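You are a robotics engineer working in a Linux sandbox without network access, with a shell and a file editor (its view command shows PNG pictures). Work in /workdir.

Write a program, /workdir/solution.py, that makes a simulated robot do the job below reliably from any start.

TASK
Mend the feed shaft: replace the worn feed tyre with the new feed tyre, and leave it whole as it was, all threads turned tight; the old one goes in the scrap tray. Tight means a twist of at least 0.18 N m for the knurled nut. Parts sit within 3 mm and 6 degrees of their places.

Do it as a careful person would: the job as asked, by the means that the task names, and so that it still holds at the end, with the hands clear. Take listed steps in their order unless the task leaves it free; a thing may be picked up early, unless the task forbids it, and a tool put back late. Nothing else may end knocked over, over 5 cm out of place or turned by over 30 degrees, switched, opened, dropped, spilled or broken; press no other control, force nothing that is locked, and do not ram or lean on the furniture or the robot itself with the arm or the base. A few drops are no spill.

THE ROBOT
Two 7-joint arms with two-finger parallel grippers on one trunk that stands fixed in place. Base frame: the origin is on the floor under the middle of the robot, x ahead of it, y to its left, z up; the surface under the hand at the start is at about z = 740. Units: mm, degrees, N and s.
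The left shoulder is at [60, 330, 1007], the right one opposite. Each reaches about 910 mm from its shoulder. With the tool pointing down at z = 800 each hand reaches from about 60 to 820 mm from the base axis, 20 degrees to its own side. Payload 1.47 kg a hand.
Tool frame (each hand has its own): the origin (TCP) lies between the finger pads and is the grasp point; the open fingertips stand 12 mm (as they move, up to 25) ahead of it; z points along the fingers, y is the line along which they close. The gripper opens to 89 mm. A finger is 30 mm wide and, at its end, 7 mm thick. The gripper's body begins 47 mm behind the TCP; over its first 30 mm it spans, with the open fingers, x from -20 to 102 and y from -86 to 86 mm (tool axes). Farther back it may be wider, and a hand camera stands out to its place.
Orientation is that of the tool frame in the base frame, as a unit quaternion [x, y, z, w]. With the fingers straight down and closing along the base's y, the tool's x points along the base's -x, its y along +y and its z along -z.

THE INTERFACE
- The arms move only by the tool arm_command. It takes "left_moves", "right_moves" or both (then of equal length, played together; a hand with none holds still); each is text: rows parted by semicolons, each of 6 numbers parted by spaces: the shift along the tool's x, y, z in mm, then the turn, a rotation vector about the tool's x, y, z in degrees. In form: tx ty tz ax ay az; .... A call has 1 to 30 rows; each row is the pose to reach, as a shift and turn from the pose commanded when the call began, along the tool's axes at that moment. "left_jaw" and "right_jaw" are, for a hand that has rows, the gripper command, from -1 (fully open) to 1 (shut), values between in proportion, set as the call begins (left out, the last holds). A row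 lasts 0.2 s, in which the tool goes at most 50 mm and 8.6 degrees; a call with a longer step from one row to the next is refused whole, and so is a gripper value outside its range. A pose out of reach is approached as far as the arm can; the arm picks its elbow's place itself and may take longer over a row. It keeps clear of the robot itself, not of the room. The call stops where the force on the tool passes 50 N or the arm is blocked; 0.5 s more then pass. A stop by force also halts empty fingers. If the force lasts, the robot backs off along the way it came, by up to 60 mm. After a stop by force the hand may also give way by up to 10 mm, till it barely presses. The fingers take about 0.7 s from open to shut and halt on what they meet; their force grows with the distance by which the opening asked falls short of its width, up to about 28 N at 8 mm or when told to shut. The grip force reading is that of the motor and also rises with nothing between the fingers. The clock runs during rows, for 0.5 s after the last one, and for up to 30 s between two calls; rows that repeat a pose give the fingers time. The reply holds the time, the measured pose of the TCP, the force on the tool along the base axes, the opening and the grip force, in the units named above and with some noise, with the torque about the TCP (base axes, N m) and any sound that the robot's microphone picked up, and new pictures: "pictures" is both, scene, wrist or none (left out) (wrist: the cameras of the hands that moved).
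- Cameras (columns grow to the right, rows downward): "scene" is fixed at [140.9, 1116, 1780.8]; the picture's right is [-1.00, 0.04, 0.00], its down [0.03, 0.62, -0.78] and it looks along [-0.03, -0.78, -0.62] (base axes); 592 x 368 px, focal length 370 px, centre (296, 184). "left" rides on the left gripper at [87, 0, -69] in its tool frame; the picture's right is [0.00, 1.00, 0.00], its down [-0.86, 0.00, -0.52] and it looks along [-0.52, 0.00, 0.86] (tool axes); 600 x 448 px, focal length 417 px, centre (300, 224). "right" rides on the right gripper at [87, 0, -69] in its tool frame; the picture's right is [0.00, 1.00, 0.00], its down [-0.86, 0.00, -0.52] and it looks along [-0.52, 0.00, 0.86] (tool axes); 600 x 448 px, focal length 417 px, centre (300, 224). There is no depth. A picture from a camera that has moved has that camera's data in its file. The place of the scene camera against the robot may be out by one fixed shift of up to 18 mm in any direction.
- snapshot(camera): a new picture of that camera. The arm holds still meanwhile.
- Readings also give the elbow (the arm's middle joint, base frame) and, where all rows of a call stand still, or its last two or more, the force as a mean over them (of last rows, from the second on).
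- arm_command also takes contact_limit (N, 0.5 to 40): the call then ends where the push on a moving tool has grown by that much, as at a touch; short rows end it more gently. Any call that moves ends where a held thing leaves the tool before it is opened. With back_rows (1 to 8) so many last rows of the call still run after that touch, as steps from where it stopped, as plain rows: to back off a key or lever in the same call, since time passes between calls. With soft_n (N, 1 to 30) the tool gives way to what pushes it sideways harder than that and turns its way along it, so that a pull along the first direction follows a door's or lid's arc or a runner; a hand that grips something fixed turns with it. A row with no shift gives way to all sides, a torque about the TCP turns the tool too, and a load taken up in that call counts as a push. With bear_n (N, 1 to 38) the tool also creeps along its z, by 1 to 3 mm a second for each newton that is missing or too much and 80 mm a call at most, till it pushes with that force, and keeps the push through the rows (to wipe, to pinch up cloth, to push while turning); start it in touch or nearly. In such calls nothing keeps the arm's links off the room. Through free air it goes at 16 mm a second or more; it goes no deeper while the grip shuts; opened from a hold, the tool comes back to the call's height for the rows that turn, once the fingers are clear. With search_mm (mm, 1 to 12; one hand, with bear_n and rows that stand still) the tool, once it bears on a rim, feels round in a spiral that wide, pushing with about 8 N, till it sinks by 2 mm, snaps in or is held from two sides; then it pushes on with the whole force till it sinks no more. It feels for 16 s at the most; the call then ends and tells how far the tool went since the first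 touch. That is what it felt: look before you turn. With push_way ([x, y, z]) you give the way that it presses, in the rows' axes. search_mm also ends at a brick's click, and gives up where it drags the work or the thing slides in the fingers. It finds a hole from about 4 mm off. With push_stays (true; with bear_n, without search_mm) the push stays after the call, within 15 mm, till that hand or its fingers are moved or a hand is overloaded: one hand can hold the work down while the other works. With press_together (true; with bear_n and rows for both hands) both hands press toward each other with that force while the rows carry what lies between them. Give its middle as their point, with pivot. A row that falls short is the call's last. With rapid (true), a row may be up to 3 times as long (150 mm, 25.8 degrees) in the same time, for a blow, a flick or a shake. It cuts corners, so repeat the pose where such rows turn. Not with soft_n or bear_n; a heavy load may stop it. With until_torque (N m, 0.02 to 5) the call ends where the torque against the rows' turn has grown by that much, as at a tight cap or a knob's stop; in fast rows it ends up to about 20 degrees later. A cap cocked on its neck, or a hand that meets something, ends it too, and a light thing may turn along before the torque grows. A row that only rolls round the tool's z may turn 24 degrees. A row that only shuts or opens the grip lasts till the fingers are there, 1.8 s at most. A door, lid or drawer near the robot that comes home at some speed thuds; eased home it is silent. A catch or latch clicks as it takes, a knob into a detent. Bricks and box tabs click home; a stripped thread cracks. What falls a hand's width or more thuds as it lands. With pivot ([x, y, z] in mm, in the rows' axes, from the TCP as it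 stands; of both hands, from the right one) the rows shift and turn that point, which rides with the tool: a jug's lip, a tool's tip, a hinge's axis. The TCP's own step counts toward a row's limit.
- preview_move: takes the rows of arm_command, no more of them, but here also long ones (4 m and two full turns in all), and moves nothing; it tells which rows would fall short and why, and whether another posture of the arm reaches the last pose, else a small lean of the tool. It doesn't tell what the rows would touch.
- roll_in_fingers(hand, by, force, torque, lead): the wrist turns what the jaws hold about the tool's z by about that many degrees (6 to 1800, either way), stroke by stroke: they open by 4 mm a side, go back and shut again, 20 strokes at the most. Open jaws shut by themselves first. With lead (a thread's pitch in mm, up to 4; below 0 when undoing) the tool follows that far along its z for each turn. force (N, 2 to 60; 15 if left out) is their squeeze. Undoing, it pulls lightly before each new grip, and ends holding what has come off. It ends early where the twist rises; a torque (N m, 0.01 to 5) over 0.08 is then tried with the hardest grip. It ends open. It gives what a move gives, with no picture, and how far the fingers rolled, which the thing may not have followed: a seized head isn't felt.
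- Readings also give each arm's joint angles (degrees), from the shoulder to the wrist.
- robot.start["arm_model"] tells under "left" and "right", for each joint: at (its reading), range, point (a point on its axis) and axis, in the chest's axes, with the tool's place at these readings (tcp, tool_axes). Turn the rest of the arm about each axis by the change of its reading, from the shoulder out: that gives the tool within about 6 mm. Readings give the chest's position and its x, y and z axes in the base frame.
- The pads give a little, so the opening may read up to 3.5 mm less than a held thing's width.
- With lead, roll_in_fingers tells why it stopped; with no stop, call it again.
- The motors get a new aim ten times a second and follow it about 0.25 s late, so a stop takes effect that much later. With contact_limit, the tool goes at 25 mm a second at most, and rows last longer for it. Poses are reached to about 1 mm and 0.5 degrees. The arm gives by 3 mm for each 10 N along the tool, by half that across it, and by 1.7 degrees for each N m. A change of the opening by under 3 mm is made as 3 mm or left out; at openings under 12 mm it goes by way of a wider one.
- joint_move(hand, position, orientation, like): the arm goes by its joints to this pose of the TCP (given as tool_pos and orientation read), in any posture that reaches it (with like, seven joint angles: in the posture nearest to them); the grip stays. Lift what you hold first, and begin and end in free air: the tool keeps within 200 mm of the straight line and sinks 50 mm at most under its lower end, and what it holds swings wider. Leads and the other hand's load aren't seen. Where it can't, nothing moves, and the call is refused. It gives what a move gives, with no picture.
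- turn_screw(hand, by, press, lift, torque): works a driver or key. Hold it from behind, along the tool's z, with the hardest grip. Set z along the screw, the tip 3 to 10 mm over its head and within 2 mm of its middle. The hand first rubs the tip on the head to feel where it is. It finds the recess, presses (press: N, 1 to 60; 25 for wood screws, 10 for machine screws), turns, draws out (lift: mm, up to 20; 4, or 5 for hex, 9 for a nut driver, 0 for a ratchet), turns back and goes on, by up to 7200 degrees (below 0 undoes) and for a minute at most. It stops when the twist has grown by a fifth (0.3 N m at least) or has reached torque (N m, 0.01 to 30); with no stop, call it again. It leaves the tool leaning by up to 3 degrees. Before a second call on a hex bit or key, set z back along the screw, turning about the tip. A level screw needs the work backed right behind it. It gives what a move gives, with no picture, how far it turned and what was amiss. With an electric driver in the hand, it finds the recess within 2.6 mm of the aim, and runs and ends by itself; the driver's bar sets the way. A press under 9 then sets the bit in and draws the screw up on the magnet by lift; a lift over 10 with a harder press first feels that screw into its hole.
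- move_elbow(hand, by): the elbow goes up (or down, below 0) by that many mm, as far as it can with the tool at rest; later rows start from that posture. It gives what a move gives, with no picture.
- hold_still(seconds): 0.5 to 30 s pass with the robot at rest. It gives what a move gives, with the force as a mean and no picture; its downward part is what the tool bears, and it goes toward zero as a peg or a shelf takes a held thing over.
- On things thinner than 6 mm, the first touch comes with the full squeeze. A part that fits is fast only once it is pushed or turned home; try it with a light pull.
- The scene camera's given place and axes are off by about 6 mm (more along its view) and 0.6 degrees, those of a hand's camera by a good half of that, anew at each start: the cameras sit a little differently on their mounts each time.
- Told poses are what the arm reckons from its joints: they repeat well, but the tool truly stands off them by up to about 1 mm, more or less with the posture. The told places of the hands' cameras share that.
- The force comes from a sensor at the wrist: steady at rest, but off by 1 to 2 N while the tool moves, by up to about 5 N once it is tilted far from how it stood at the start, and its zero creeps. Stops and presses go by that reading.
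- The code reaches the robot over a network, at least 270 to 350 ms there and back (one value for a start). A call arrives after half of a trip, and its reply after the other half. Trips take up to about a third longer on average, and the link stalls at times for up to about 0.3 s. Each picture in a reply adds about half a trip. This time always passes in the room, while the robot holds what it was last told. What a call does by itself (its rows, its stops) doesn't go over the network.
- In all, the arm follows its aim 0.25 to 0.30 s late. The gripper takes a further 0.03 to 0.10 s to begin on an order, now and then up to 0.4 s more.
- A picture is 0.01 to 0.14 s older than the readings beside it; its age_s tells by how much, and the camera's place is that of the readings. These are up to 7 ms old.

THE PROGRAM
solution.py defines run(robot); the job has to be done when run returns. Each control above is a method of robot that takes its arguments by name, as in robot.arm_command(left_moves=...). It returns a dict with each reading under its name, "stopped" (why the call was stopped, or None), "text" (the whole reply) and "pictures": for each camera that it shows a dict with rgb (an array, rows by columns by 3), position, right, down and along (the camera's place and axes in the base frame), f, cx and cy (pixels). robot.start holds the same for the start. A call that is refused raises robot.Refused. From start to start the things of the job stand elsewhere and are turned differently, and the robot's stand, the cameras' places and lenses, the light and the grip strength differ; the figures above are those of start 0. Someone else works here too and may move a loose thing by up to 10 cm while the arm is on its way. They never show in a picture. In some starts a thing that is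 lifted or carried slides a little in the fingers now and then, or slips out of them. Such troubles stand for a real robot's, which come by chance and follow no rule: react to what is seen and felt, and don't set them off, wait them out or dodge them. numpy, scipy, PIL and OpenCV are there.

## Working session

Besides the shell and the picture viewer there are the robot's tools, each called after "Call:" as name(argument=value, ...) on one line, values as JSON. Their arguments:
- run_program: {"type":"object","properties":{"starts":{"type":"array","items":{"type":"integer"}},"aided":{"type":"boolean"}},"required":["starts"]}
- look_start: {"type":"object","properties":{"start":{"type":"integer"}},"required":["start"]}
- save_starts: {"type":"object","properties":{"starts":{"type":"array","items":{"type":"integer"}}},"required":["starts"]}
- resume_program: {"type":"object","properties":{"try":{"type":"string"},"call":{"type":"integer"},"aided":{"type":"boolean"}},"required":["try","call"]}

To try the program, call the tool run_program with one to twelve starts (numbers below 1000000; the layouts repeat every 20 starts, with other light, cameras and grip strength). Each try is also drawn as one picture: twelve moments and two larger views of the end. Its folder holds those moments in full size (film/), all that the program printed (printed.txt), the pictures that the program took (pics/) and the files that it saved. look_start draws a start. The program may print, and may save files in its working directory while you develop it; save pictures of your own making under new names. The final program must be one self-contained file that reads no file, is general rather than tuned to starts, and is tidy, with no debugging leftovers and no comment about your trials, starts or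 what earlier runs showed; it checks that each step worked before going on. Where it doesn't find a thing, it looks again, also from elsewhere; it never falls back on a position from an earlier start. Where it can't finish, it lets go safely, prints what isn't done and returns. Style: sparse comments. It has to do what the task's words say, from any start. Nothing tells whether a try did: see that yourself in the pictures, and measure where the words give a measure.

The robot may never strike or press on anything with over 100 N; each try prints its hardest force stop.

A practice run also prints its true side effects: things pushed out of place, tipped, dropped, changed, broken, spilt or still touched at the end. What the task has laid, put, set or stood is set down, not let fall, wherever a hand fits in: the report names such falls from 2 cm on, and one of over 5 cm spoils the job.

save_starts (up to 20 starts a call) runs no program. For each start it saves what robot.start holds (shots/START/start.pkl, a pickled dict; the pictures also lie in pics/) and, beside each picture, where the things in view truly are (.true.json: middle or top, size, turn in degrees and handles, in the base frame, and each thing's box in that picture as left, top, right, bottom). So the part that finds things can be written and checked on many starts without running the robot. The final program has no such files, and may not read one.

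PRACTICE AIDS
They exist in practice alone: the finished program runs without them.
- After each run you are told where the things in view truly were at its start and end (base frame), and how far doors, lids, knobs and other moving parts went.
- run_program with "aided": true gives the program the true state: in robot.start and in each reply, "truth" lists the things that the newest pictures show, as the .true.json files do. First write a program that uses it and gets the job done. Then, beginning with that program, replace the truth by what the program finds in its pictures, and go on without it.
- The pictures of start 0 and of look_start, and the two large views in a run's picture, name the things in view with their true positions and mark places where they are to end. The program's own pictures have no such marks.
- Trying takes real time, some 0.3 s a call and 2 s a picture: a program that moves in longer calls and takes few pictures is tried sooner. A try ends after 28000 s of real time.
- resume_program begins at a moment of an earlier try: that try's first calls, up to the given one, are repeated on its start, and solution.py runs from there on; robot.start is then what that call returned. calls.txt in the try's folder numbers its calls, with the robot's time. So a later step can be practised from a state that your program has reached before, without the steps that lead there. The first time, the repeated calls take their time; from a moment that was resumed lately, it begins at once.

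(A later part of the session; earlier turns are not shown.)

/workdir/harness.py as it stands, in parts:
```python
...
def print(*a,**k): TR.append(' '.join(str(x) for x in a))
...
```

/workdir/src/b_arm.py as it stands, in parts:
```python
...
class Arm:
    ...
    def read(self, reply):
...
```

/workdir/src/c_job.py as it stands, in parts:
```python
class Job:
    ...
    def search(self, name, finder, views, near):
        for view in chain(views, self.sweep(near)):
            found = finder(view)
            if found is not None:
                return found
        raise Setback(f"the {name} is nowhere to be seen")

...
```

```bash
cd /workdir && cp final_027.py solution.py; sed -n 140,520p src/a_vision.py
```

```text
        return seen

    def edges(self, view, pose):
        """Points on the edges that face the camera, and the edges' directions."""
        eye = pose.into(view.eye.p)
        points, ways, lines = [], [], []
        for radius, z in self.circles + [(r, z) for r, *ends in self.solids for z in ends]:
            a = np.linspace(0, 2 * np.pi, int(28 + 1.5 * radius), endpoint=False)
            if abs(eye[2] - z) < 0.06 * np.linalg.norm(eye):
                # Of a face seen edge-on only the near rim shows.
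                inner = any(r > radius and bottom - 1 < z < top + 1 for r, bottom, top in self.solids)
                a = a[(np.cos(a) * eye[0] + np.sin(a) * eye[1] > radius) & (not inner)]
            points.append(np.c_[radius * np.cos(a), radius * np.sin(a), np.full_like(a, z)])
            ways.append(np.c_[-np.sin(a), np.cos(a), np.zeros_like(a)])
        for radius, bottom, top in self.solids:
            for side in (1, -1):
                a = np.arctan2(eye[1], eye[0]) + side * np.arccos(min(1, radius / (np.hypot(*eye[:2]) + 1e-6)))
                rim = radius * np.array([np.cos(a), np.sin(a), 0])
                lines.append((rim + bottom * UP, rim + top * UP, 2.5))
        if self.block:
            corners = np.array([[1, 1, 1], [-1, 1, 1], [-1, -1, 1], [1, -1, 1]]) * self.block
            lines += [(corners[i], corners[i - 1], 3.0) for i in range(4)]
        for a, b, step in lines:
            n = int(np.linalg.norm(b - a) / step) + 1
            points.append(a + np.outer((np.arange(n) + 0.5) / n, b - a))
            ways.append(np.tile(unit(b - a), (n, 1)))
        points, ways = np.vstack(points), np.vstack(ways)
        seen = self.shows(points, eye)
        return pose.out(points[seen]), ways[seen] @ pose.R.T

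    def outline(self, view, pose):
        points, ways = self.edges(view, pose)
        seen = view.sees(points)
        return points[seen], ways[seen]


class Part(Body):
    """A ring of the stack, about its middle. seat is that middle's height on the shaft."""

    def __init__(self, name, colour, radius, height, seat, width, bore=4.45, hub=0.0, collar=None, spare=2.0):
        top = height / 2
        solids = [(radius, -top, top)]
        if collar:
            solids = [(collar[0], -top, collar[1] - top), (radius, collar[1] - top, top)]
        if hub:
            solids = [(hub, -top, top), (radius, 0.5 - top, top - 0.5)]
        super().__init__(solids, [(bore, -top), (bore, top)])
        self.name, self.colour, self.radius, self.height = name, colour, radius, height
        self.seat, self.width, self.collar = TABLE + seat, width, collar
        self.face = (max(bore, hub) + radius) / 2
        # Tyres sit deeper than the fingers are long, so the hand leans to let the shaft pass its body.
        self.tilt = 30.0 if hub else 0.0
        self.spare = spare

    def depth(self, R):
        return max(r * np.hypot(R[0, 2], R[1, 2]) - z * R[2, 2] for r, *ends in self.solids for z in ends)

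    def lean(self, R):
        return np.degrees(np.arccos(np.clip(R[2, 2] if self.collar else abs(R[2, 2]), -1, 1)))

    def hold(self, tilt, lying=False):
        """Where its middle goes in the tool frame, with the fingers reaching almost down to its support."""
        corner = np.array([15.0 * np.sign(tilt), 0.0, finger_reach(self.width)])
        room = self.radius - 2.0 if lying else self.height / 2 - self.spare
        ahead, _, up = Aim(UP, 0.0, tilt).R
        return corner + room * (up + ahead * (1.42 / np.tan(np.radians(2 * tilt)) if tilt else 0.0))

    def rims(self):
        ring = np.array([turn(UP * angle)[0] for angle in range(0, 360, 20)])
        return np.vstack([r * ring + z * UP for r, *ends in self.solids for z in ends])

    def threaded(self, z):
        if SHAFT_TOP < z + self.height / 2 + 2:
            return self
        return Body(self.solids, covers=[(4.2, 0.0, SHAFT_TOP - z)])

    def coloured(self, view, pose, wall=True):
        a = np.linspace(0, 2 * np.pi, 24, endpoint=False)
        _, bottom, top = self.solids[-1]
        rings = [(self.face, top), (self.face, bottom)] + [(self.radius, bottom + 3), (self.radius, top - 3)] * wall
        points = np.vstack([np.c_[r * np.cos(a), r * np.sin(a), np.full_like(a, z)] for r, z in rings])
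        points = pose.out(points[self.shows(points, pose.into(view.eye.p))])
        points = points[view.sees(points)]
        return view.sample(view.mask(self.colour), view.project(points)[None]).mean() if len(points) else 0.0


NUT = Part("knurled nut", "grey", 15.0, 15.0, 139.5, 28.0, bore=4.3, collar=(7.5, 5.0))
BUSH = Part("brass bush", "brass", 11.0, 15.0, 124.5, 20.4)
DISC = Part("guide disc", "orange", 18.0, 13.0, 110.5, 33.4, spare=1.7)
SPACER = Part("long spacer", "blue", 9.0, 26.0, 91.0, 16.4, spare=6.0)
WORN = Part("worn feed tyre", "brown", 19.8, 24.0, 66.0, 38.0, hub=12.0, spare=2.5)
NEW = Part("new feed tyre", "green", 20.0, 24.0, 66.0, 38.8, hub=12.0, spare=2.5)
PLATE = (44.45, 54.6, 21.7)
TRAY = Body(block=(59.5, 59.5, 28.0))


def holder_body(stack, with_parts=False):
    """The holder about the middle of its foot. The parts on it have play, so they mostly just hide it."""
    parts = [(r, a + part.seat - TABLE, b + part.seat - TABLE) for part in stack for r, a, b in part.solids]
    fixed = [(23.0, 22.0, 40.0), (9.0, 40.0, 54.0)]
    if with_parts:
        return Body(parts, block=PLATE, covers=fixed)
    return Body([(4.0, 40.0, 145.0)], [(3.0, 147.0)], PLATE, fixed + parts)


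class View:

    def __init__(self, picture, tool, width, mount, white=None):
        self.tool, self.width, self.f = tool, width, picture["f"]
        self.centre = np.array([picture["cx"], picture["cy"]]) - 0.5
        u, _, vt = np.linalg.svd(np.array([picture[k] for k in ("right", "down", "along")], float).T)
        self.told = Frame(np.array(picture["position"], float), u @ vt)
        self.remount(mount)
        image = cv2.GaussianBlur(picture["rgb"].astype(np.float32), (0, 0), 0.7)
        pixels = image[::4, ::4].reshape(-1, 3)
        bright = pixels.max(1)
        plain = (pixels.min(1) > 0.75 * bright) & (bright > np.percentile(bright, 40))
        table = np.median(pixels[plain] if plain.any() else pixels, 0)
        self.white = table / table.mean() if white is None else white
        self.image = (image / (self.white * table.mean())).astype(np.float32)
        self.masks, self.screen = {}, None

    def remount(self, mount):
        self.eye = self.told.carry(Frame(mount[:3], turn(mount[3:])))

    def seeking(self, part, body, pose):
        """The same view, with the outline of the part's colour as an edge and the body in the way."""
        view = copy(self)
        view.screen = body, pose
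        if part is not NUT:
            patch = cv2.GaussianBlur(0.15 * self.mask(part.colour), (0, 0), 0.8)
            view.tensors = self.tensors + [gradient_tensor(patch)]
        return view

    def project(self, points):
        q = self.eye.into(points)
        return self.centre + self.f * q[..., :2] / np.maximum(q[..., 2:], 1)

    def at_height(self, pixels, z):
        flat = (np.asarray(pixels, float) - self.centre) / self.f
        way = np.concatenate([flat, np.ones_like(flat[..., :1])], -1) @ self.eye.R.T
        return self.eye.p + way * (z - self.eye.p[2]) / np.minimum(way[..., 2:], -1e-6)

    @staticmethod
    def sample(image, pixels):
        pixels = pixels.astype(np.float32)
        return cv2.remap(image, pixels[..., 0], pixels[..., 1], cv2.INTER_LINEAR, borderMode=cv2.BORDER_REPLICATE)

    def sees(self, points, margin=1.2):
        pixels = self.project(points)
        seen = ((pixels > 4) & (pixels < np.array(self.image.shape[1::-1]) - 5)).all(1)
        if self.screen:
            body, pose = self.screen
            seen &= body.shows(pose.into(points + 2 * UP), pose.into(self.eye.p))
        points, eye = self.tool.into(points), self.tool.into(self.eye.p)
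        for side in ([1, 1, 1], [1, -1, 1]):
            for low, high in finger_boxes(self.width):
                seen &= ~behind_box(points * side, eye * side, low - margin, high + margin)
        return seen

    def normals(self, points, ways):
        pixels = self.project(points)
        along = unit(self.project(points + 0.2 * ways) - pixels)
        return pixels, along[:, ::-1] * [1, -1]

    @cached_property
    def tensors(self):
        return [gradient_tensor(self.image)]

    @cached_property
    def edge_maps(self):
        """The strength of edges by the direction of their normal, in steps of 15 degrees, with a wide border."""
        maps = [edge_strength(self.tensors, *turn(UP * angle)[:2, 0]) for angle in range(0, 180, 15)]
        return np.pad(np.array(maps, np.float32), ((0, 0), (BORDER, BORDER), (BORDER, BORDER)))

    @cached_property
    def hsv(self):
        hsv = cv2.cvtColor(cv2.GaussianBlur(self.image, (0, 0), 0.8), cv2.COLOR_RGB2HSV)
        hsv[..., 0] = (hsv[..., 0] + 60) % 360 - 60
        return hsv

    def mask(self, colour):
        if colour not in self.masks:
            low, high = np.array(COLOURS[colour]).T
            self.masks[colour] = ((self.hsv >= low) & (self.hsv <= high)).all(2).astype(np.float32)
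        return self.masks[colour]

    def steel(self):
        """Grey that is bluer than the table around it, or clearly lighter or darker."""
        small = np.clip(self.image[::4, ::4] * 150, 0, 255).astype(np.uint8)
        around = cv2.resize(cv2.medianBlur(small, 41), self.image.shape[1::-1]) / 150.0 + 0.01
        ratio = cv2.GaussianBlur(self.image, (0, 0), 1.5) / around
        level = ratio.mean(2)
        odd = (ratio[..., 2] - ratio[..., 0] > 0.025 * level) | (abs(level - 1) > 0.25)
        return odd & (self.hsv[..., 1] < 0.16) & (self.hsv[..., 2] > 0.2)

    def blobs(self, colour, z):
        mask = cv2.morphologyEx(self.mask(colour).astype(np.uint8), cv2.MORPH_CLOSE, np.ones((3, 3), np.uint8))
        mask = cv2.morphologyEx(mask, cv2.MORPH_OPEN, np.ones((3, 3), np.uint8))
        for contour in cv2.findContours(mask, cv2.RETR_EXTERNAL, cv2.CHAIN_APPROX_SIMPLE)[0]:
            hull = self.at_height(cv2.convexHull(contour)[:, 0], z)[:, :2].astype(np.float32)
            if len(hull) > 2 and 100 < hull[:, 0].mean() < 1000 and abs(hull[:, 1].mean()) < 800:
                yield hull, cv2.contourArea(hull)


def gradient_tensor(image):
    gx, gy = (np.atleast_3d(cv2.Sobel(image, cv2.CV_32F, *d, scale=0.125)) for d in ((1, 0), (0, 1)))
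    return cv2.GaussianBlur(np.dstack([(a * b).sum(2) for a, b in ((gx, gx), (gx, gy), (gy, gy))]), (0, 0), 0.8)


def edge_strength(tensors, nx, ny):
    xx, xy, yy = np.moveaxis(np.array(tensors), -1, 0)
    across = np.maximum(nx * nx * xx + 2 * nx * ny * xy + ny * ny * yy, 0)
    along = np.maximum(xx + yy - across, 0)
    return np.tanh(np.maximum(np.sqrt(across) - 2 * np.sqrt(along), 0).max(0) / 0.025)


def edge_match(body, view, pose, shifts=np.zeros((1, 3))):
    """How well the picture's edges follow the body's outline, 0 to 1, for each shift of the pose."""
    points, ways = body.outline(view, pose)
    if len(points) < 25:
        return np.zeros(len(shifts))
    pixels, normals = view.project(points + shifts[:, None]), view.normals(points, ways)[1]
    return edge_strength([view.sample(tensor, pixels) for tensor in view.tensors], *normals.T).mean(1)


def best_match(body, view, poses, shifts, cost=0.0):
    found = []
    for pose in poses:
        match = edge_match(body, view, pose, shifts) - cost * np.linalg.norm(shifts, axis=1)
        found.append((match.max(), Frame(pose.p + shifts[match.argmax()], pose.R)))
    return sorted(found, key=lambda item: -item[0])


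def nearest_edges(view, points, ways, window):
    pixels, normals = view.normals(points, ways)
    steps = span(np.ceil(window) + 1, 0.5)
    line = pixels[:, None] + steps[:, None] * normals[:, None]
    profile = sum(view.sample(view.image, line + k * normals[:, None, ::-1] * [1, -1]) for k in (-1, 0, 1)) / 3
    slope = np.linalg.norm(profile[:, 2:] - profile[:, :-2], axis=2)
    before, here, after, steps = slope[:, :-2], slope[:, 1:-1], slope[:, 2:], steps[2:-2]
    merit = (here > before) * (here >= after) * np.sqrt(here) * np.exp(-0.5 * (steps / (0.6 * window)) ** 2)
    at = np.arange(len(points)), merit.argmax(1)
    fine = 0.25 * (before[at] - after[at]) / np.minimum(before[at] - 2 * here[at] + after[at], -1e-9)
    weights = np.clip((here[at] - 0.015) / 0.06, 0, 1) * (merit[at] > 0)
    return steps[at[1]] + np.clip(fine, -0.5, 0.5), normals, weights


def refine(body, views, pose, slack, axes=np.eye(3), windows=(4, 3, 2, 2), mount=None):
    """Fits a pose to the edges. slack: how far it may shift along and turn about the axes.

    A given mount of the camera is fitted along with it, in place.
    """
    slack = np.r_[slack, (4, 4, 8, 0.6, 0.6, 0.6) if mount is not None else np.zeros(6)] + 1e-6
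    moved = np.r_[np.zeros(6), mount if mount is not None else np.zeros(6)]
    for window in windows:
        rows, offsets, weights = [], [], []
        for view in views:
            points, ways = body.outline(view, pose)
            if len(points) < 12:
                continue
            offset, normals, weight = nearest_edges(view, points, ways, window)
            q = view.eye.into(points)
            slope = np.c_[normals, -(normals * q[:, :2]).sum(1) / q[:, 2]] * (view.f / q[:, 2:])
            pull = slope @ view.eye.R.T
            rows.append(np.c_[pull @ axes, np.radians(np.cross(points - pose.p, pull)) @ axes,
                              -slope, -np.radians(np.cross(q, slope))])
            offsets.append(offset)
            weights.append(weight)
        if not rows:
            break
        rows, offsets, weights = np.vstack(rows), np.concatenate(offsets), np.concatenate(weights)
        step = np.zeros(12)
        for scale in window * np.array([2, 0.6, 0.4, 0.3, 0.25, 0.25]):
            w = weights / (1 + ((rows @ step - offsets) / scale) ** 2) / window ** 2
            step = np.linalg.solve(rows.T * w @ rows + np.diag(slack ** -2), rows.T * w @ offsets - moved / slack ** 2)
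        moved += step
        pose = Frame(pose.p + axes @ step[:3], turn(axes @ step[3:6]) @ pose.R)
        if mount is not None:
            mount[:] = moved[6:]
            for view in views:
                view.remount(mount)
    return pose


def fit_mount(body, views, pose, slack):
    shifts = grid(span(18, 1.5), span(18, 1.5), span(8, 8))
    starts = [best_match(body, view, [pose], shifts)[0][1] for view in views]
    offsets = [refine(body, [view], start, (4, 4, 4, 0, 0, 3)).p - pose.p for view, start in zip(views, starts)]
    rows = np.vstack([np.c_[np.eye(3), -view.eye.R] for view in views])
    prior = np.diag(np.r_[slack[:3], 4.0, 4.0, 4.0] ** -2)
    moved = np.linalg.solve(rows.T @ rows + prior, rows.T @ np.concatenate(offsets))
    pose, mount = Frame(pose.p + moved[:3] * [1, 1, 0], pose.R), np.r_[moved[3:], 0.0, 0.0, 0.0]
    for view in views:
        view.remount(mount)
    return refine(body, views, pose, slack, windows=(10, 8, 6, 5, 4, 3, 2, 2, 2), mount=mount), mount


def find_block(body, view, colour, plausible=lambda pose: True):
    x, y, z = body.block
    found = []
    for hull, area in view.blobs(colour, TABLE + z):
        if 0.55 < area / (4 * x * y) < 1.8:
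            middle, _, angle = cv2.minAreaRect(hull)
            poses = [Frame(np.array([*middle, TABLE]), turn(UP * (angle + quarter + off)))
                     for quarter in (0, 90) for off in span(9, 3)]
            pose = best_match(body, view, poses, grid(span(20, 2), span(20, 2), [0]))[0][1]
            pose = refine(body, [view], pose, (5, 5, 4, 0, 0, 5))
            if plausible(pose):
                found.append((edge_match(body, view, pose)[0], Frame(np.array([*pose.p[:2], TABLE]), pose.R)))
    match, pose = max(found, key=lambda item: item[0], default=(0, None))
    return pose if match > 0.55 else None


def likeness(part, view, pose):
    shown = view.sees(part.edges(view, pose)[0]).mean()
    colour = 0.3 + 1.2 * part.coloured(view, pose)
    return edge_match(part, view, pose)[0] * min(1.0, colour) * min(1.0, shown / 0.7)


def fit_loose(part, views, pose):
    """Refines a loose part's pose; one that may just stand or lie is fitted as that. Returns its likeness too."""
    def rated(pose):
        return np.mean([likeness(part, view, pose) for view in views]), pose

    def squared(middle, lean):
        pose = refine(part, views, Frame(middle, leaning(lean, bearing(axis))), (4, 4, 4, 0, 0, 5), windows=(3, 2, 2))
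        rest = TABLE + part.depth(pose.R)
        # A single picture tells the height only by the part's size.
        doubt = 3.0 + (len(views) == 1) * np.sum((pose.p - views[0].eye.p) ** 2) / (2 * views[0].f * part.radius)
        if abs(pose.p[2] - rest) < doubt:
            pose = Frame(views[-1].at_height(views[-1].project(pose.p), rest), pose.R)
            pose = refine(part, views, pose, (3, 3, 0, 0, 0, 5), windows=(2, 2))
        return rated(pose)

    pose = refine(part, views, pose, (5, 5, 5, 12, 12, 12), windows=(4, 3, 3, 2, 2))
    lean, axis = part.lean(pose.R), pose.R[:, 2] * (1 if part.collar or pose.lean < 90 else -1)
    free = rated(Frame(pose.p, leaning(lean, bearing(axis))))
    square = 90 * round(lean / 90)
    if abs(lean - square) > 22:
        return free
    if part.collar and square != 90:
        # A collar on top has faint edges, so it counts even where it matches a little worse.
        knurl = pose.p + axis * part.collar[1] / 2
        upright, inverted = (squared(knurl + side * UP * part.collar[1] / 2, 90 + 90 * side) for side in (-1, 1))
        best = inverted if inverted[0] > upright[0] - 0.13 else upright
    else:
        best = squared(pose.p, square)
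    on_table = abs(best[1].p[2] - part.depth(best[1].R) - TABLE) < 0.1
    return best if abs(lean - square) < 7 or best[0] + 0.05 * on_table > free[0] else free


def leaning(lean, heading):
    return turn(UP * heading) @ turn([0, lean, 0])


def scan(part, view, pixel):
    """For each way in which the part may rest, where it best matches the edges in the cell round this pixel."""
    leans = [(0, 1), (22, 6), (45, 10), (68, 14), (90, 24)]
    if part.collar:
        leans += [(112, 14), (135, 10), (158, 6), (180, 1)]
    for lean, count in leans:
        for heading in np.arange(count) * 360 / count:
            R = leaning(lean, heading)
            z = TABLE + 8 + part.depth(R)
            pixels, normals = view.normals(*part.edges(view, Frame(view.at_height(pixel, z), R)))
            corners = np.clip(np.round(pixels).astype(int) + BORDER - CELL // 2, 0, None)
            kinds = np.round(bearing(normals.T) / 15).astype(int) % 12
            match = sum(view.edge_maps[k, y:y + CELL, x:x + CELL] for k, (x, y) in zip(kinds, corners)) / len(kinds)
            _, best, _, place = cv2.minMaxLoc(match)
            yield best, Frame(view.at_height(pixel + place - CELL // 2, z), R)


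def guesses(part, view, plausible):
    cue = view.steel() + view.mask("slate") if part is NUT else view.mask(part.colour)
    found = []
    for x, y in grid(*(range(0, size - 10, CELL) for size in cue.shape[::-1])):
        pixel = np.array([x, y]) + CELL // 2
        if cue[y:y + CELL, x:x + CELL].sum() > 40 and plausible(view.at_height(pixel, TABLE + 20), 45):
            best = sorted(scan(part, view, pixel), key=lambda item: -item[0])[:12]
            found += [(likeness(part, view, pose), pose) for _, pose in best if plausible(pose.p, 10)]
```

View /workdir/runs/027_start330/pics/056_right.png

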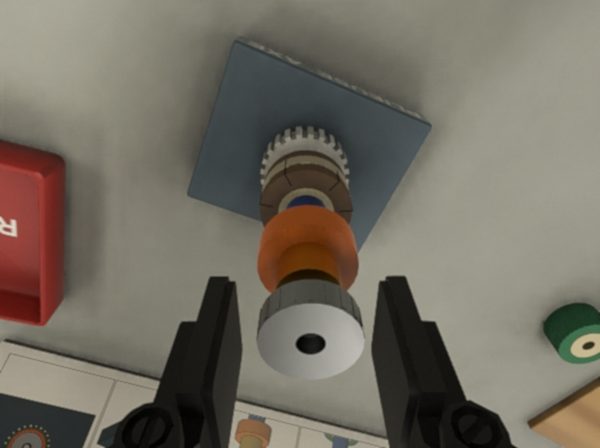

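View /workdir/runs/027_start330/film.png

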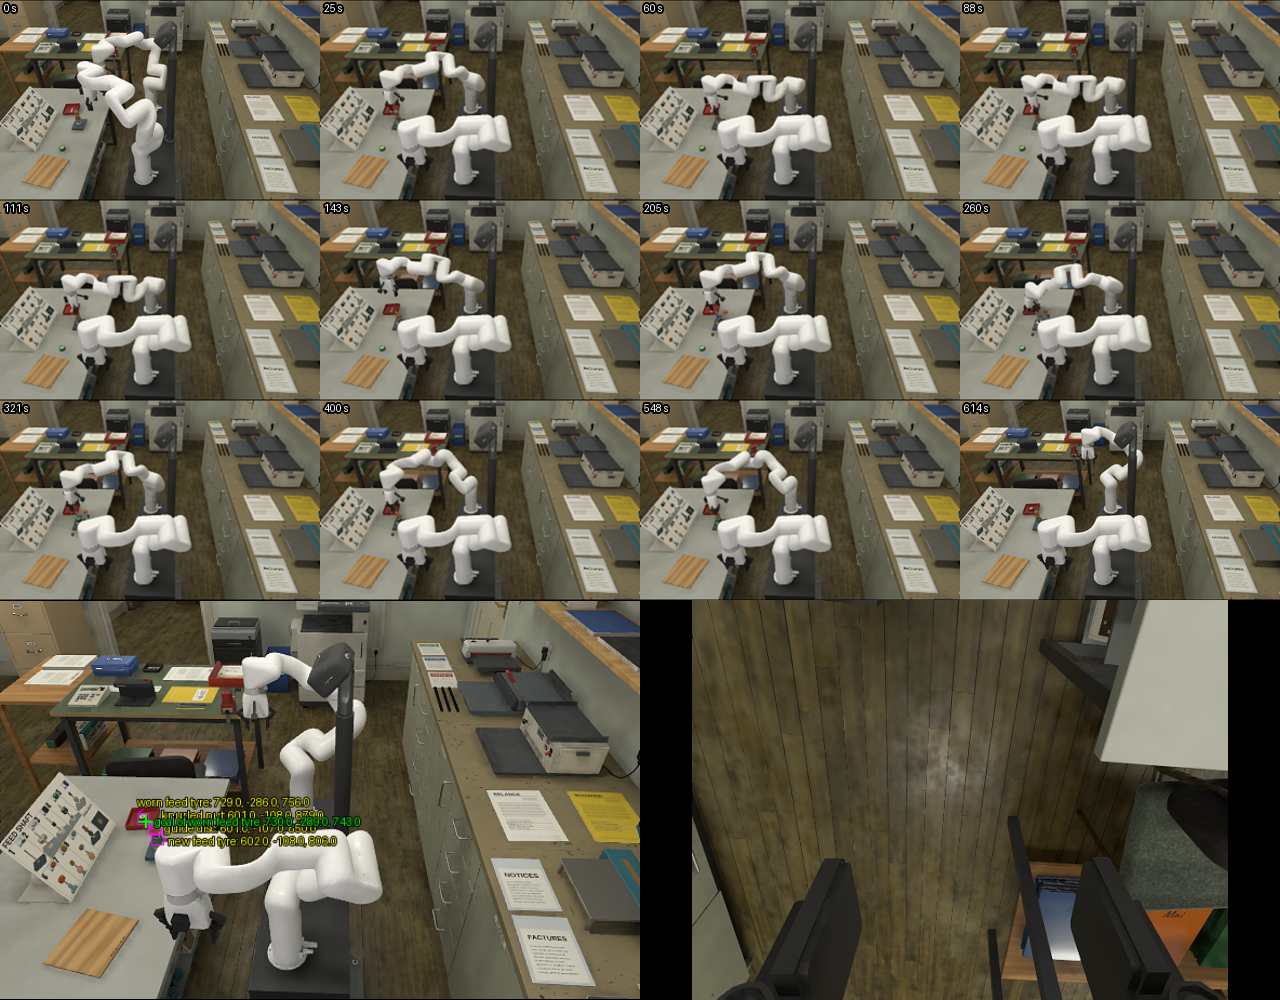

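```bash
cd /workdir && sed -n '520,$p' src/a_vision.py; python3 - <<'E'
import glob,re,numpy as np
for f in sorted(glob.glob('runs/02[56]*/trace.txt')):
    a=[];b=[]
    for l in open(f):
        m=re.search(r'(unscrew>roll|run_down>roll) \[(.*?)\] F\[(.*?)\]',l)
        if m:
            F=np.array(m[3].split(','),float); (a if 'unscrew' in m[1] else b).append(round(float(np.hypot(*F[:2])),1))
    print(f[5:18],a,b)
E
```

```text
            found += [(likeness(part, view, pose), pose) for _, pose in best if plausible(pose.p, 10)]
    poses = []
    for match, pose in sorted(found, key=lambda item: -item[0]):
        rivals = [other for other in poses if apart(other.p, pose.p) < 12]
        if match > 0.3 and len(rivals) < 4 and all(part.lean(other.R.T @ pose.R) > 20 for other in rivals):
            poses.append(pose)
    return poses[:14]


def find_standing(part, view, expected):
    start = Frame(np.array([*expected.p[:2], TABLE + part.height / 2]))
    match, pose = fit_loose(part, [view], best_match(part, view, [start], grid(span(12, 1), span(12, 1), [0]))[0][1])
    stands = pose.lean < 1 and abs(pose.p[2] - start.p[2]) < 0.1
    return pose if stands and match > 0.62 and apart(pose.p, start.p) < 20 else None


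def find_again(part, views, pose, depth):
    ray = unit(pose.p - views[0].eye.p)
    shifts = grid(span(2, 1), span(2, 1), span(depth, 1)) @ np.array([[1, 0, 0], [0, 1, 0], ray])
    match, pose = best_match(part, views[-1], [pose], shifts)[0]
    return fit_loose(part, views, pose) if match > 0.25 else (0.0, pose)


def find_in_hand(part, view, grip):
    """Where the part now sits in the tool frame, given where it last sat; None if it isn't seen there."""
    axes, last = view.tool.R, view.tool.carry(grip)

    def merit(pose):
        explained = (edge_match(part, view, pose)[0] - 0.3) * min(len(part.outline(view, pose)[0]) / 110, 1)
        return explained - 0.012 * np.linalg.norm(pose.p - last.p) - 0.008 * last.holds(pose).lean

    poses = [Frame(last.p, turn(axes[:, 1] * a) @ last.R) for a in span(24, 6)]
    shifts = grid(span(12, 0.75), [0], span(12, 0.75)) @ axes.T
    starts = [start for _, start in best_match(part, view, poses, shifts, 0.015)]
    starts = [last] + sorted(starts, key=merit)[-3:]
    fitted = [refine(part, [view], start, (4, 0.5, 4, 0.5, 8, 0), axes, (4, 3, 3, 2, 2, 2)) for start in starts]
    pose = max(fitted, key=merit)
    note("in hand", part.name, view.tool.into(pose.p), view.tool.into(pose.p) - grip.p, last.holds(pose).lean, edge_match(part, view, pose)[0])
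    return view.tool.holds(pose) if edge_match(part, view, pose)[0] > 0.5 else None


def gap_on_shaft(part, view, holder):
    def at(z):
        return Frame(np.array([*holder.p[:2], z]))

    def merit(pose):
        colour = min(1.0, 2 * part.coloured(view, pose, wall=False))
        return edge_match(part.threaded(pose.p[2]), view, pose)[0] * colour

    pose = max(map(at, np.arange(part.seat - 2, SHAFT_TOP + part.height / 2 + 1, 1.0)), key=merit)
    play = 0.0 if part is NUT else 0.15
    axes = turn(UP * bearing(view.eye.p - holder.p))
    pose = refine(part.threaded(pose.p[2]), [view], pose, (play, 0.6, 2, 0, 0, 0), axes, (3, 2, 2))
    note("gap", part.name, pose.p[2] - part.seat, merit(pose))
    return pose.p[2] - part.seat if merit(pose) > 0.47 else None
```

```bash
cd /workdir && ls runs/026*/ | head -12; ls runs/*/trace.txt | sed 's/_start.*//' | sort | uniq -c; python3 - <<'E'
import glob,re,numpy as np
for f in sorted(glob.glob('runs/0[12]*/trace.txt')):
    a=[];b=[]
    for l in open(f):
        m=re.search(r'(unscrew>roll|run_down>roll) \[(.*?)\] F\[(.*?)\]',l)
        if m:
            F=np.array(m[3].split(','),float); (a if 'unscrew' in m[1] else b).append(round(float(np.hypot(*F[:2])),1))
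    if a or b: print(f[5:18],a,b)
E
```

```text
runs/026_start281/:
calls.txt
film
film.png
pics
printed.txt
solution.py

runs/026_start282/:
calls.txt
film
film.png
      1 runs/012
      4 runs/013
      1 runs/014
      8 runs/015
      4 runs/016
     12 runs/017
      4 runs/018
      1 runs/019
      1 runs/020
      4 runs/021
013_start1/tr [0.8, 2.8, 0.4, 1.3, 2.6, 2.5, 2.5, 2.5, 2.3, 2.8, 2.1] [2.4, 4.8, 0.6, 3.4, 3.7, 3.2, 3.6, 0.7, 1.2, 0.6, 1.0, 1.5, 1.1, 1.8, 0.6]
013_start16/t [0.4, 0.4, 0.4, 0.4, 0.4, 3.1, 2.8, 1.0, 2.7, 3.4, 0.7] [4.2, 3.0, 3.1, 1.3, 2.8, 2.8, 3.7, 0.7, 0.7, 0.2, 2.0, 1.0, 0.7, 0.8, 0.8]
013_start3/tr [0.6, 2.9, 0.4, 3.3, 2.8, 1.1, 2.6, 0.6, 1.5, 3.2, 0.1] [0.7, 2.8, 2.7, 3.6, 2.5, 2.7, 3.8, 0.5, 1.6, 0.7, 0.4, 1.0, 0.6, 1.8]
013_start9/tr [0.2, 0.7, 2.5, 3.0, 3.7, 1.3, 3.7, 3.9, 4.3, 3.8, 0.6] [3.7, 4.3, 4.5, 3.8, 4.3, 0.4, 2.9, 0.5, 0.1, 1.3, 0.9, 1.0, 1.0, 1.7, 2.1]
015_start1/tr [0.3, 2.7, 0.4, 0.9, 0.1, 1.1, 0.6, 0.5, 3.3, 2.9, 2.5] []
015_start10/t [0.8, 2.1, 2.7, 3.2, 2.8, 1.1, 2.3, 2.3, 2.5, 1.8, 2.4] []
015_start11/t [0.6, 0.4, 2.2, 0.3, 3.0, 2.9, 3.3, 2.9, 2.9, 3.0] []
015_start12/t [3.4, 3.2, 3.1, 3.9, 2.7, 3.4, 2.7, 3.3, 3.4, 3.2] []
015_start13/t [0.3, 0.2, 0.3, 0.3, 0.2, 0.5, 0.7, 3.8, 0.4, 0.4] []
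015_start14/t [0.9, 2.5, 0.6, 3.7, 2.8, 2.0, 1.9, 3.1, 0.8, 0.8] []
015_start4/tr [0.2, 2.8, 0.4, 2.5, 2.7, 0.7, 1.7, 3.7, 3.9, 0.8, 0.4] []
015_start7/tr [2.3, 0.1, 0.6, 2.7, 0.8, 0.4, 0.8, 0.7, 0.8, 4.2, 0.4] []
016_start0/tr [0.2, 2.5, 2.5, 0.5, 0.3, 0.0, 4.2, 1.0, 2.1, 0.8, 0.1, 0.2] [1.0, 3.6, 0.4, 0.5, 3.0, 3.1, 4.2, 0.9]
016_start17/t [0.6, 3.8, 0.3, 2.8, 0.9, 3.5, 2.1, 0.9, 2.1, 0.6, 0.8] [0.6, 0.9, 0.4, 0.8, 0.5, 0.3, 3.0, 0.6]
016_start18/t [3.9, 4.1, 3.5, 4.0, 1.8, 1.1, 3.9, 3.7, 2.0, 0.5] [2.9, 2.4, 2.7, 0.8, 0.8, 0.8, 2.7, 1.0]
016_start19/t [3.1, 0.5, 2.4, 2.4, 2.4, 2.2, 3.4, 3.5, 3.3] [0.3, 3.5, 3.0, 3.4, 2.8, 2.5, 3.6, 1.3]
017_start20/t [0.7, 2.7, 0.4, 0.5, 3.9, 0.6, 0.9, 2.9, 0.9, 3.5] [2.6, 0.9, 3.7, 3.2, 0.5, 3.6, 0.8, 0.3]
017_start21/t [0.7, 0.7, 3.8, 3.6, 2.8, 3.4, 2.4, 2.9, 2.1, 3.0, 3.2] [0.1, 0.1, 2.6, 0.5, 2.4, 0.2, 2.4, 1.4]
017_start22/t [1.0, 2.9, 0.1, 2.1, 0.6, 3.3, 0.4, 2.8, 2.7, 3.0] [4.4, 2.3, 1.2, 1.9, 0.9, 3.7, 0.8, 1.1]
017_start23/t [1.3, 0.7, 0.4, 0.4, 2.6, 0.3, 0.5, 0.4, 1.7, 1.8] [0.6, 2.6, 3.5, 2.8, 2.2, 0.1, 2.2, 1.8]
017_start24/t [3.6, 4.7, 0.6, 3.1, 0.7, 2.8, 3.6, 3.3, 2.6, 1.0, 1.1, 2.4] [0.3, 0.3, 0.0, 0.2, 0.3, 0.3, 0.4, 1.6]
017_start25/t [0.2, 1.5, 0.3, 0.1, 2.7, 3.1, 3.1, 2.9, 2.4, 0.4] [2.5, 1.6, 0.2, 1.6, 0.9, 1.3, 2.2, 0.9]
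017_start26/t [0.3, 0.9, 0.3, 2.1, 1.1, 3.5, 2.4, 1.2, 2.0, 3.7, 2.6] [0.2, 3.5, 0.2, 2.4, 0.2, 3.3, 0.6, 0.5]
017_start27/t [3.2, 4.5, 2.1, 3.8, 3.9, 0.7, 0.7, 3.0, 4.0, 0.7] [3.3, 2.9, 3.4, 2.4, 3.2, 3.2, 2.3, 0.2]
017_start28/t [0.5, 3.4, 0.3, 3.2, 0.6, 3.3, 3.3, 0.4, 2.6, 3.3, 0.1] [0.4, 3.5, 0.4, 0.2, 2.3, 3.5, 3.7, 0.3]
017_start35/t [2.2, 2.6, 3.6, 2.3, 0.5, 1.4, 2.4, 2.2, 0.5, 0.9, 0.9] [4.5, 3.7, 2.2, 3.7, 2.9, 1.1, 2.9, 0.8]
017_start37/t [0.2, 0.3, 1.7, 2.2, 4.5, 1.1, 0.9, 1.0, 1.3, 1.9] [3.4, 2.4, 5.0, 3.6, 1.3, 1.1, 5.3, 0.5]
017_start39/t [0.6, 1.8, 0.5, 0.9, 0.6, 2.0, 2.3, 0.3, 0.3, 3.1, 2.2] [2.7, 0.6, 3.0, 0.8, 3.6, 2.5, 1.2, 1.7]
018_start13/t [0.6, 0.4, 2.5, 1.6, 0.3, 0.6, 3.1, 2.7, 0.9, 2.8, 1.1] [1.3, 1.3, 3.1, 2.8, 0.4, 3.3, 3.0, 1.6]
018_start21/t [3.0, 0.8, 3.4, 0.7, 0.4, 1.3, 1.8, 1.8, 1.4, 2.3, 0.7] [0.9, 3.4, 2.8, 5.3, 3.5, 2.7, 3.7, 0.5]
018_start24/t [0.7, 4.6, 0.6, 3.4, 3.1, 2.5, 0.4, 2.6, 2.3, 3.4, 3.0] [2.5, 3.1, 3.7, 2.8, 3.5, 2.5, 3.6, 1.8]
018_start39/t [0.2, 1.3, 0.1, 1.2, 0.1, 0.9, 2.3, 0.5, 0.4, 2.6, 0.4] [2.4, 2.8, 2.4, 2.9, 0.5, 0.9, 2.6, 1.9]
021_start12/t [2.5, 1.5, 2.3, 1.3, 2.4, 0.7, 3.4, 3.1, 3.1, 2.6] [1.4, 2.1, 3.0, 2.3, 3.0, 3.6, 0.8, 0.4]
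021_start19/t [2.7, 1.6, 3.4, 1.1, 3.9, 3.2, 3.4, 3.9, 3.0] [2.8, 3.4, 1.0, 3.5, 3.2, 2.7, 2.9, 1.6]
021_start2/tr [0.0, 1.6, 0.1, 1.0, 1.6, 3.4, 0.2, 0.5, 0.6, 2.7] [3.0, 2.2, 2.2, 2.3, 1.7, 1.6, 2.2, 1.2]
021_start9/tr [3.4, 0.6, 0.4, 0.3, 0.5, 1.1, 3.9, 3.4, 3.7, 4.0, 3.3] [0.4, 4.5, 3.7, 4.5, 1.0, 0.3, 0.2, 1.2]
```

```bash
cd /workdir && cat > exp6.py <<'E'
import numpy as np
def run(robot):
    def show(tag,r):
        s=robot.snapshot(camera="right")
        h=[(t["centre"],t["yaw"]) for t in s["truth"] if t["name"] in("shaft holder","knurled nut")]
        print(tag,r["t"],r["right_tool_pos"],r["right_orientation"],r["right_wrist_force"],r["right_wrist_torque"][2],r["right_grip_width"],int(r["right_joint angles"][6]),h,(r["stopped"] or "")[:60])
        return r
    r=robot.start
    def roll(deg,rise,jaw,swing=23.,dip=0,**kw):
        n=int(abs(deg)/swing)+1
        return robot.arm_command(right_moves="; ".join(f"0 0 {-rise*k/n+dip*(k>0):.3f} 0 0 {-deg*k/n:.3f}" for k in range(n+1)),right_jaw=jaw,**kw)
    if MODE=="dip":
        r=show("dip",roll(296,1.25*296/360,1.0,23,dip=3,until_torque=0.25))
        r=show("back",roll(-296,-1.25*296/360,1.0,23,until_torque=0.25))
        r=show("again",roll(296,1.25*296/360,1.0,23,until_torque=0.25))
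    else:
        r=show("soft",roll(296,1.25*296/360,1.0,23,soft_n=2,until_torque=0.25)); print(r["text"])
        r=show("back",roll(-296,-1.25*296/360,1.0,23,soft_n=2,until_torque=0.25))
        r=show("open",roll(0,0,0.1))
E
{ echo 'MODE="dip"'; cat exp6.py; } > solution.py
```

```text
(no output)
```

Call:
resume_program(try="027_start330", call=43, aided=true)

```text
start 330: the program crashed; ended at 91 s after 1 calls; force stops 0; side effects: none; picture: runs/033_start330/film.png
truly, at the start (base frame, mm): drive gear middle [605.0, -110.0, 774.0], turned -90.0 degrees; new feed tyre middle [651.0, 135.0, 752.0], turned 159.0 degrees; long spacer middle [605.0, -110.0, 831.0], turned -90.0 degrees; guide disc middle [605.0, -110.0, 850.0], turned -90.0 degrees; brass bush middle [605.0, -110.0, 864.0], turned -90.0 degrees; knurled nut middle [605.0, -110.0, 879.0], turned -90.0 degrees; worn feed tyre middle [605.0, -110.0, 806.0], turned -90.0 degrees; scrap tray inside top [730.0, -289.0, 743.0], turned -83.0 degrees; shaft holder middle [605.0, -110.0, 813.0], turned -90.0 degrees
truly, at the end (base frame, mm): drive gear middle [604.0, -109.0, 774.0], turned -89.0 degrees; new feed tyre middle [651.0, 135.0, 752.0], turned 159.0 degrees; long spacer middle [604.0, -109.0, 831.0], turned -89.0 degrees; guide disc middle [604.0, -109.0, 850.0], turned -89.0 degrees; brass bush middle [604.0, -109.0, 864.0], turned -89.0 degrees; knurled nut middle [604.0, -109.0, 884.0], turned -48.0 degrees; worn feed tyre middle [604.0, -109.0, 806.0], turned -89.0 degrees; scrap tray inside top [730.0, -289.0, 743.0], turned -83.0 degrees; shaft holder middle [604.0, -109.0, 813.0], turned -89.0 degrees; scrap tray middle [730.0, -289.0, 754.0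], turned -83.0 degrees; leaflet middle [931.0, -50.0, 873.0], turned -89.0 degrees
Traceback (most recent call last):
  File "solution.py", line 14, in run
    r=show("dip",roll(296,1.25*296/360,1.0,23,dip=3,until_torque=0.25))
                 ~~~~^^^^^^^^^^^^^^^^^^^^^^^^^^^^^^^^^^^^^^^^^^^^^^^^^
  File "solution.py", line 12, in roll
    return robot.arm_command(right_moves="; ".join(f"0 0 {-rise*k/n+dip*(k>0):.3f} 0 0 {-deg*k/n:.3f}" for k in range(n+1)),right_jaw=jaw,**kw)
           ~~~~~~~~~~~~~~~~~^^^^^^^^^^^^^^^^^^^^^^^^^^^^^^^^^^^^^^^^^^^^^^^^^^^^^^^^^^^^^^^^^^^^^^^^^^^^^^^^^^^^^^^^^^^^^^^^^^^^^^^^^^^^^^^^^^^
Refused: row 2 steps farther than a row can; nothing moved
```

```bash
cd /workdir && { echo 'MODE="soft"'; cat exp6.py; } > solution.py
```

```text
(no output)
```

Call:
resume_program(try="027_start330", call=43, aided=true)

```text
start 330: the program ran to its end; ended at 102 s after 6 calls; force stops 0; side effects: none; picture: runs/034_start330/film.png
truly, at the start (base frame, mm): drive gear middle [605.0, -110.0, 774.0], turned -90.0 degrees; new feed tyre middle [651.0, 135.0, 752.0], turned 159.0 degrees; long spacer middle [605.0, -110.0, 831.0], turned -90.0 degrees; guide disc middle [605.0, -110.0, 850.0], turned -90.0 degrees; brass bush middle [605.0, -110.0, 864.0], turned -90.0 degrees; knurled nut middle [605.0, -110.0, 879.0], turned -90.0 degrees; worn feed tyre middle [605.0, -110.0, 806.0], turned -90.0 degrees; scrap tray inside top [730.0, -289.0, 743.0], turned -83.0 degrees; shaft holder middle [605.0, -110.0, 813.0], turned -90.0 degrees
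truly, at the end (base frame, mm): drive gear middle [604.0, -109.0, 774.0], turned -89.0 degrees; new feed tyre middle [651.0, 135.0, 752.0], turned 159.0 degrees; long spacer middle [604.0, -109.0, 831.0], turned -88.0 degrees; guide disc middle [604.0, -109.0, 850.0], turned -88.0 degrees; brass bush middle [604.0, -109.0, 864.0], turned -88.0 degrees; knurled nut middle [604.0, -109.0, 884.0], turned -49.0 degrees; worn feed tyre middle [604.0, -109.0, 806.0], turned -88.0 degrees; scrap tray inside top [730.0, -289.0, 743.0], turned -83.0 degrees; shaft holder middle [604.0, -109.0, 813.0], turned -89.0 degrees; scrap tray middle [730.0, -289.0, 754.0], turned -83.0 degrees; leaflet middle [931.0, -50.0, 873.0], turned -89.0 degrees
soft 94.3 [602.8, -107.9, 905.9] [0.343, 0.939, 0.002, -0.002] [-5.0, 0.9, 2.3] -0.02 27.2 -132 [([604.0, -109.0, 885.0], -112.0), ([604.0, -109.0, 813.0], -89.0)] 
t: 94.3
left_tool_pos: [250.7, 519.3, 1080.2]
left_orientation: [-0.675, 0.738, 0.0, -0.001]
left_wrist_force: [0.1, 0.0, 0.2]
left_wrist_torque: [0.0, 0.01, -0.01]
left_grip_width: 88.7
left_grasp_force: 0.0
left_joint angles: [9.6, -52.7, -31.5, 131.4, -24.7, 96.3, -108.7]
left_elbow: [-139.0, 391.0, 1219.9]
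right_tool_pos: [602.8, -107.9, 905.9]
right_orientation: [0.343, 0.939, 0.002, -0.002]
right_wrist_force: [-5.0, 0.9, 2.3]
right_wrist_torque: [0.04, 0.23, -0.02]
right_grip_width: 27.2
right_grasp_force: 27.2
right_joint angles: [56.2, 32.3, -43.0, 92.4, 24.0, 65.0, -132.7]
right_elbow: [195.0, -192.9, 1234.0]
right joints allow a turn about the tool's z of: [330.0, -50.0]
chest position: [-0.0, 0.0, 1006.9]
chest axes: [[1.0, 0.0, 0.0002], [0.0, 1.0, 0.0], [-0.0002, 0.0, 1.0]]
back 98.9 [602.5, -109.9, 905.1] [-0.203, 0.979, -0.002, -0.001] [-2.7, -1.9, 0.1] 0.03 27.2 148 [([604.0, -109.0, 884.0], -48.0), ([604.0, -109.0, 813.0], -89.0)] 
open 100.9 [603.5, -108.8, 905.8] [-0.203, 0.979, 0.003, -0.001] [0.2, -0.1, -0.2] 0.0 40.3 148 [([604.0, -109.0, 884.0], -49.0), ([604.0, -109.0, 813.0], -89.0)]
```

```bash
cd /workdir && python3 - <<'E'
s=open('exp6.py').read()
s=s.replace('right_moves="; ".join(f"0 0 {-rise*k/n+dip*(k>0):.3f}','right_moves="0 0 0 0 0 0; "+"; ".join(f"0 0 {-rise*k/n+dip:.3f}')
open('exp6.py','w').write(s)
E
{ echo 'MODE="dip"'; cat exp6.py; } > solution.py
```

```text
(no output)
```

Call:
resume_program(try="027_start330", call=43, aided=true)

```text
start 330: the program ran to its end; ended at 104 s after 6 calls; force stops 0; side effects: fs nut is still touched; picture: runs/035_start330/film.png
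truly, at the start (base frame, mm): drive gear middle [605.0, -110.0, 774.0], turned -90.0 degrees; new feed tyre middle [651.0, 135.0, 752.0], turned 159.0 degrees; long spacer middle [605.0, -110.0, 831.0], turned -90.0 degrees; guide disc middle [605.0, -110.0, 850.0], turned -90.0 degrees; brass bush middle [605.0, -110.0, 864.0], turned -90.0 degrees; knurled nut middle [605.0, -110.0, 879.0], turned -90.0 degrees; worn feed tyre middle [605.0, -110.0, 806.0], turned -90.0 degrees; scrap tray inside top [730.0, -289.0, 743.0], turned -83.0 degrees; shaft holder middle [605.0, -110.0, 813.0], turned -90.0 degrees
truly, at the end (base frame, mm): drive gear middle [604.0, -109.0, 774.0], turned -89.0 degrees; new feed tyre middle [651.0, 135.0, 752.0], turned 159.0 degrees; long spacer middle [604.0, -109.0, 831.0], turned -89.0 degrees; guide disc middle [604.0, -109.0, 850.0], turned -89.0 degrees; brass bush middle [604.0, -109.0, 864.0], turned -89.0 degrees; knurled nut middle [604.0, -109.0, 885.0], turned -112.0 degrees; worn feed tyre middle [604.0, -109.0, 806.0], turned -89.0 degrees; shaft holder middle [604.0, -109.0, 813.0], turned -89.0 degrees; scrap tray middle [730.0, -289.0, 754.0], turned -83.0 degrees; leaflet middle [931.0, -50.0, 873.0], turned -89.0 degrees
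dip 94.2 [603.0, -108.3, 905.8] [0.345, 0.939, 0.002, -0.003] [-1.6, 4.0, 5.3] -0.03 27.2 -141 [([604.0, -109.0, 885.0], -112.0), ([604.0, -109.0, 813.0], -89.0)] 
back 98.6 [602.7, -110.4, 904.7] [-0.205, 0.979, 0.001, 0.001] [-2.4, 2.5, 4.7] 0.03 27.2 141 [([604.0, -109.0, 884.0], -48.0), ([604.0, -109.0, 813.0], -89.0)] 
again 103.0 [603.0, -108.3, 905.7] [0.345, 0.939, 0.002, -0.002] [-1.1, 3.8, 5.4] -0.02 27.2 -141 [([604.0, -109.0, 885.0], -112.0), ([604.0, -109.0, 813.0], -89.0)]
```

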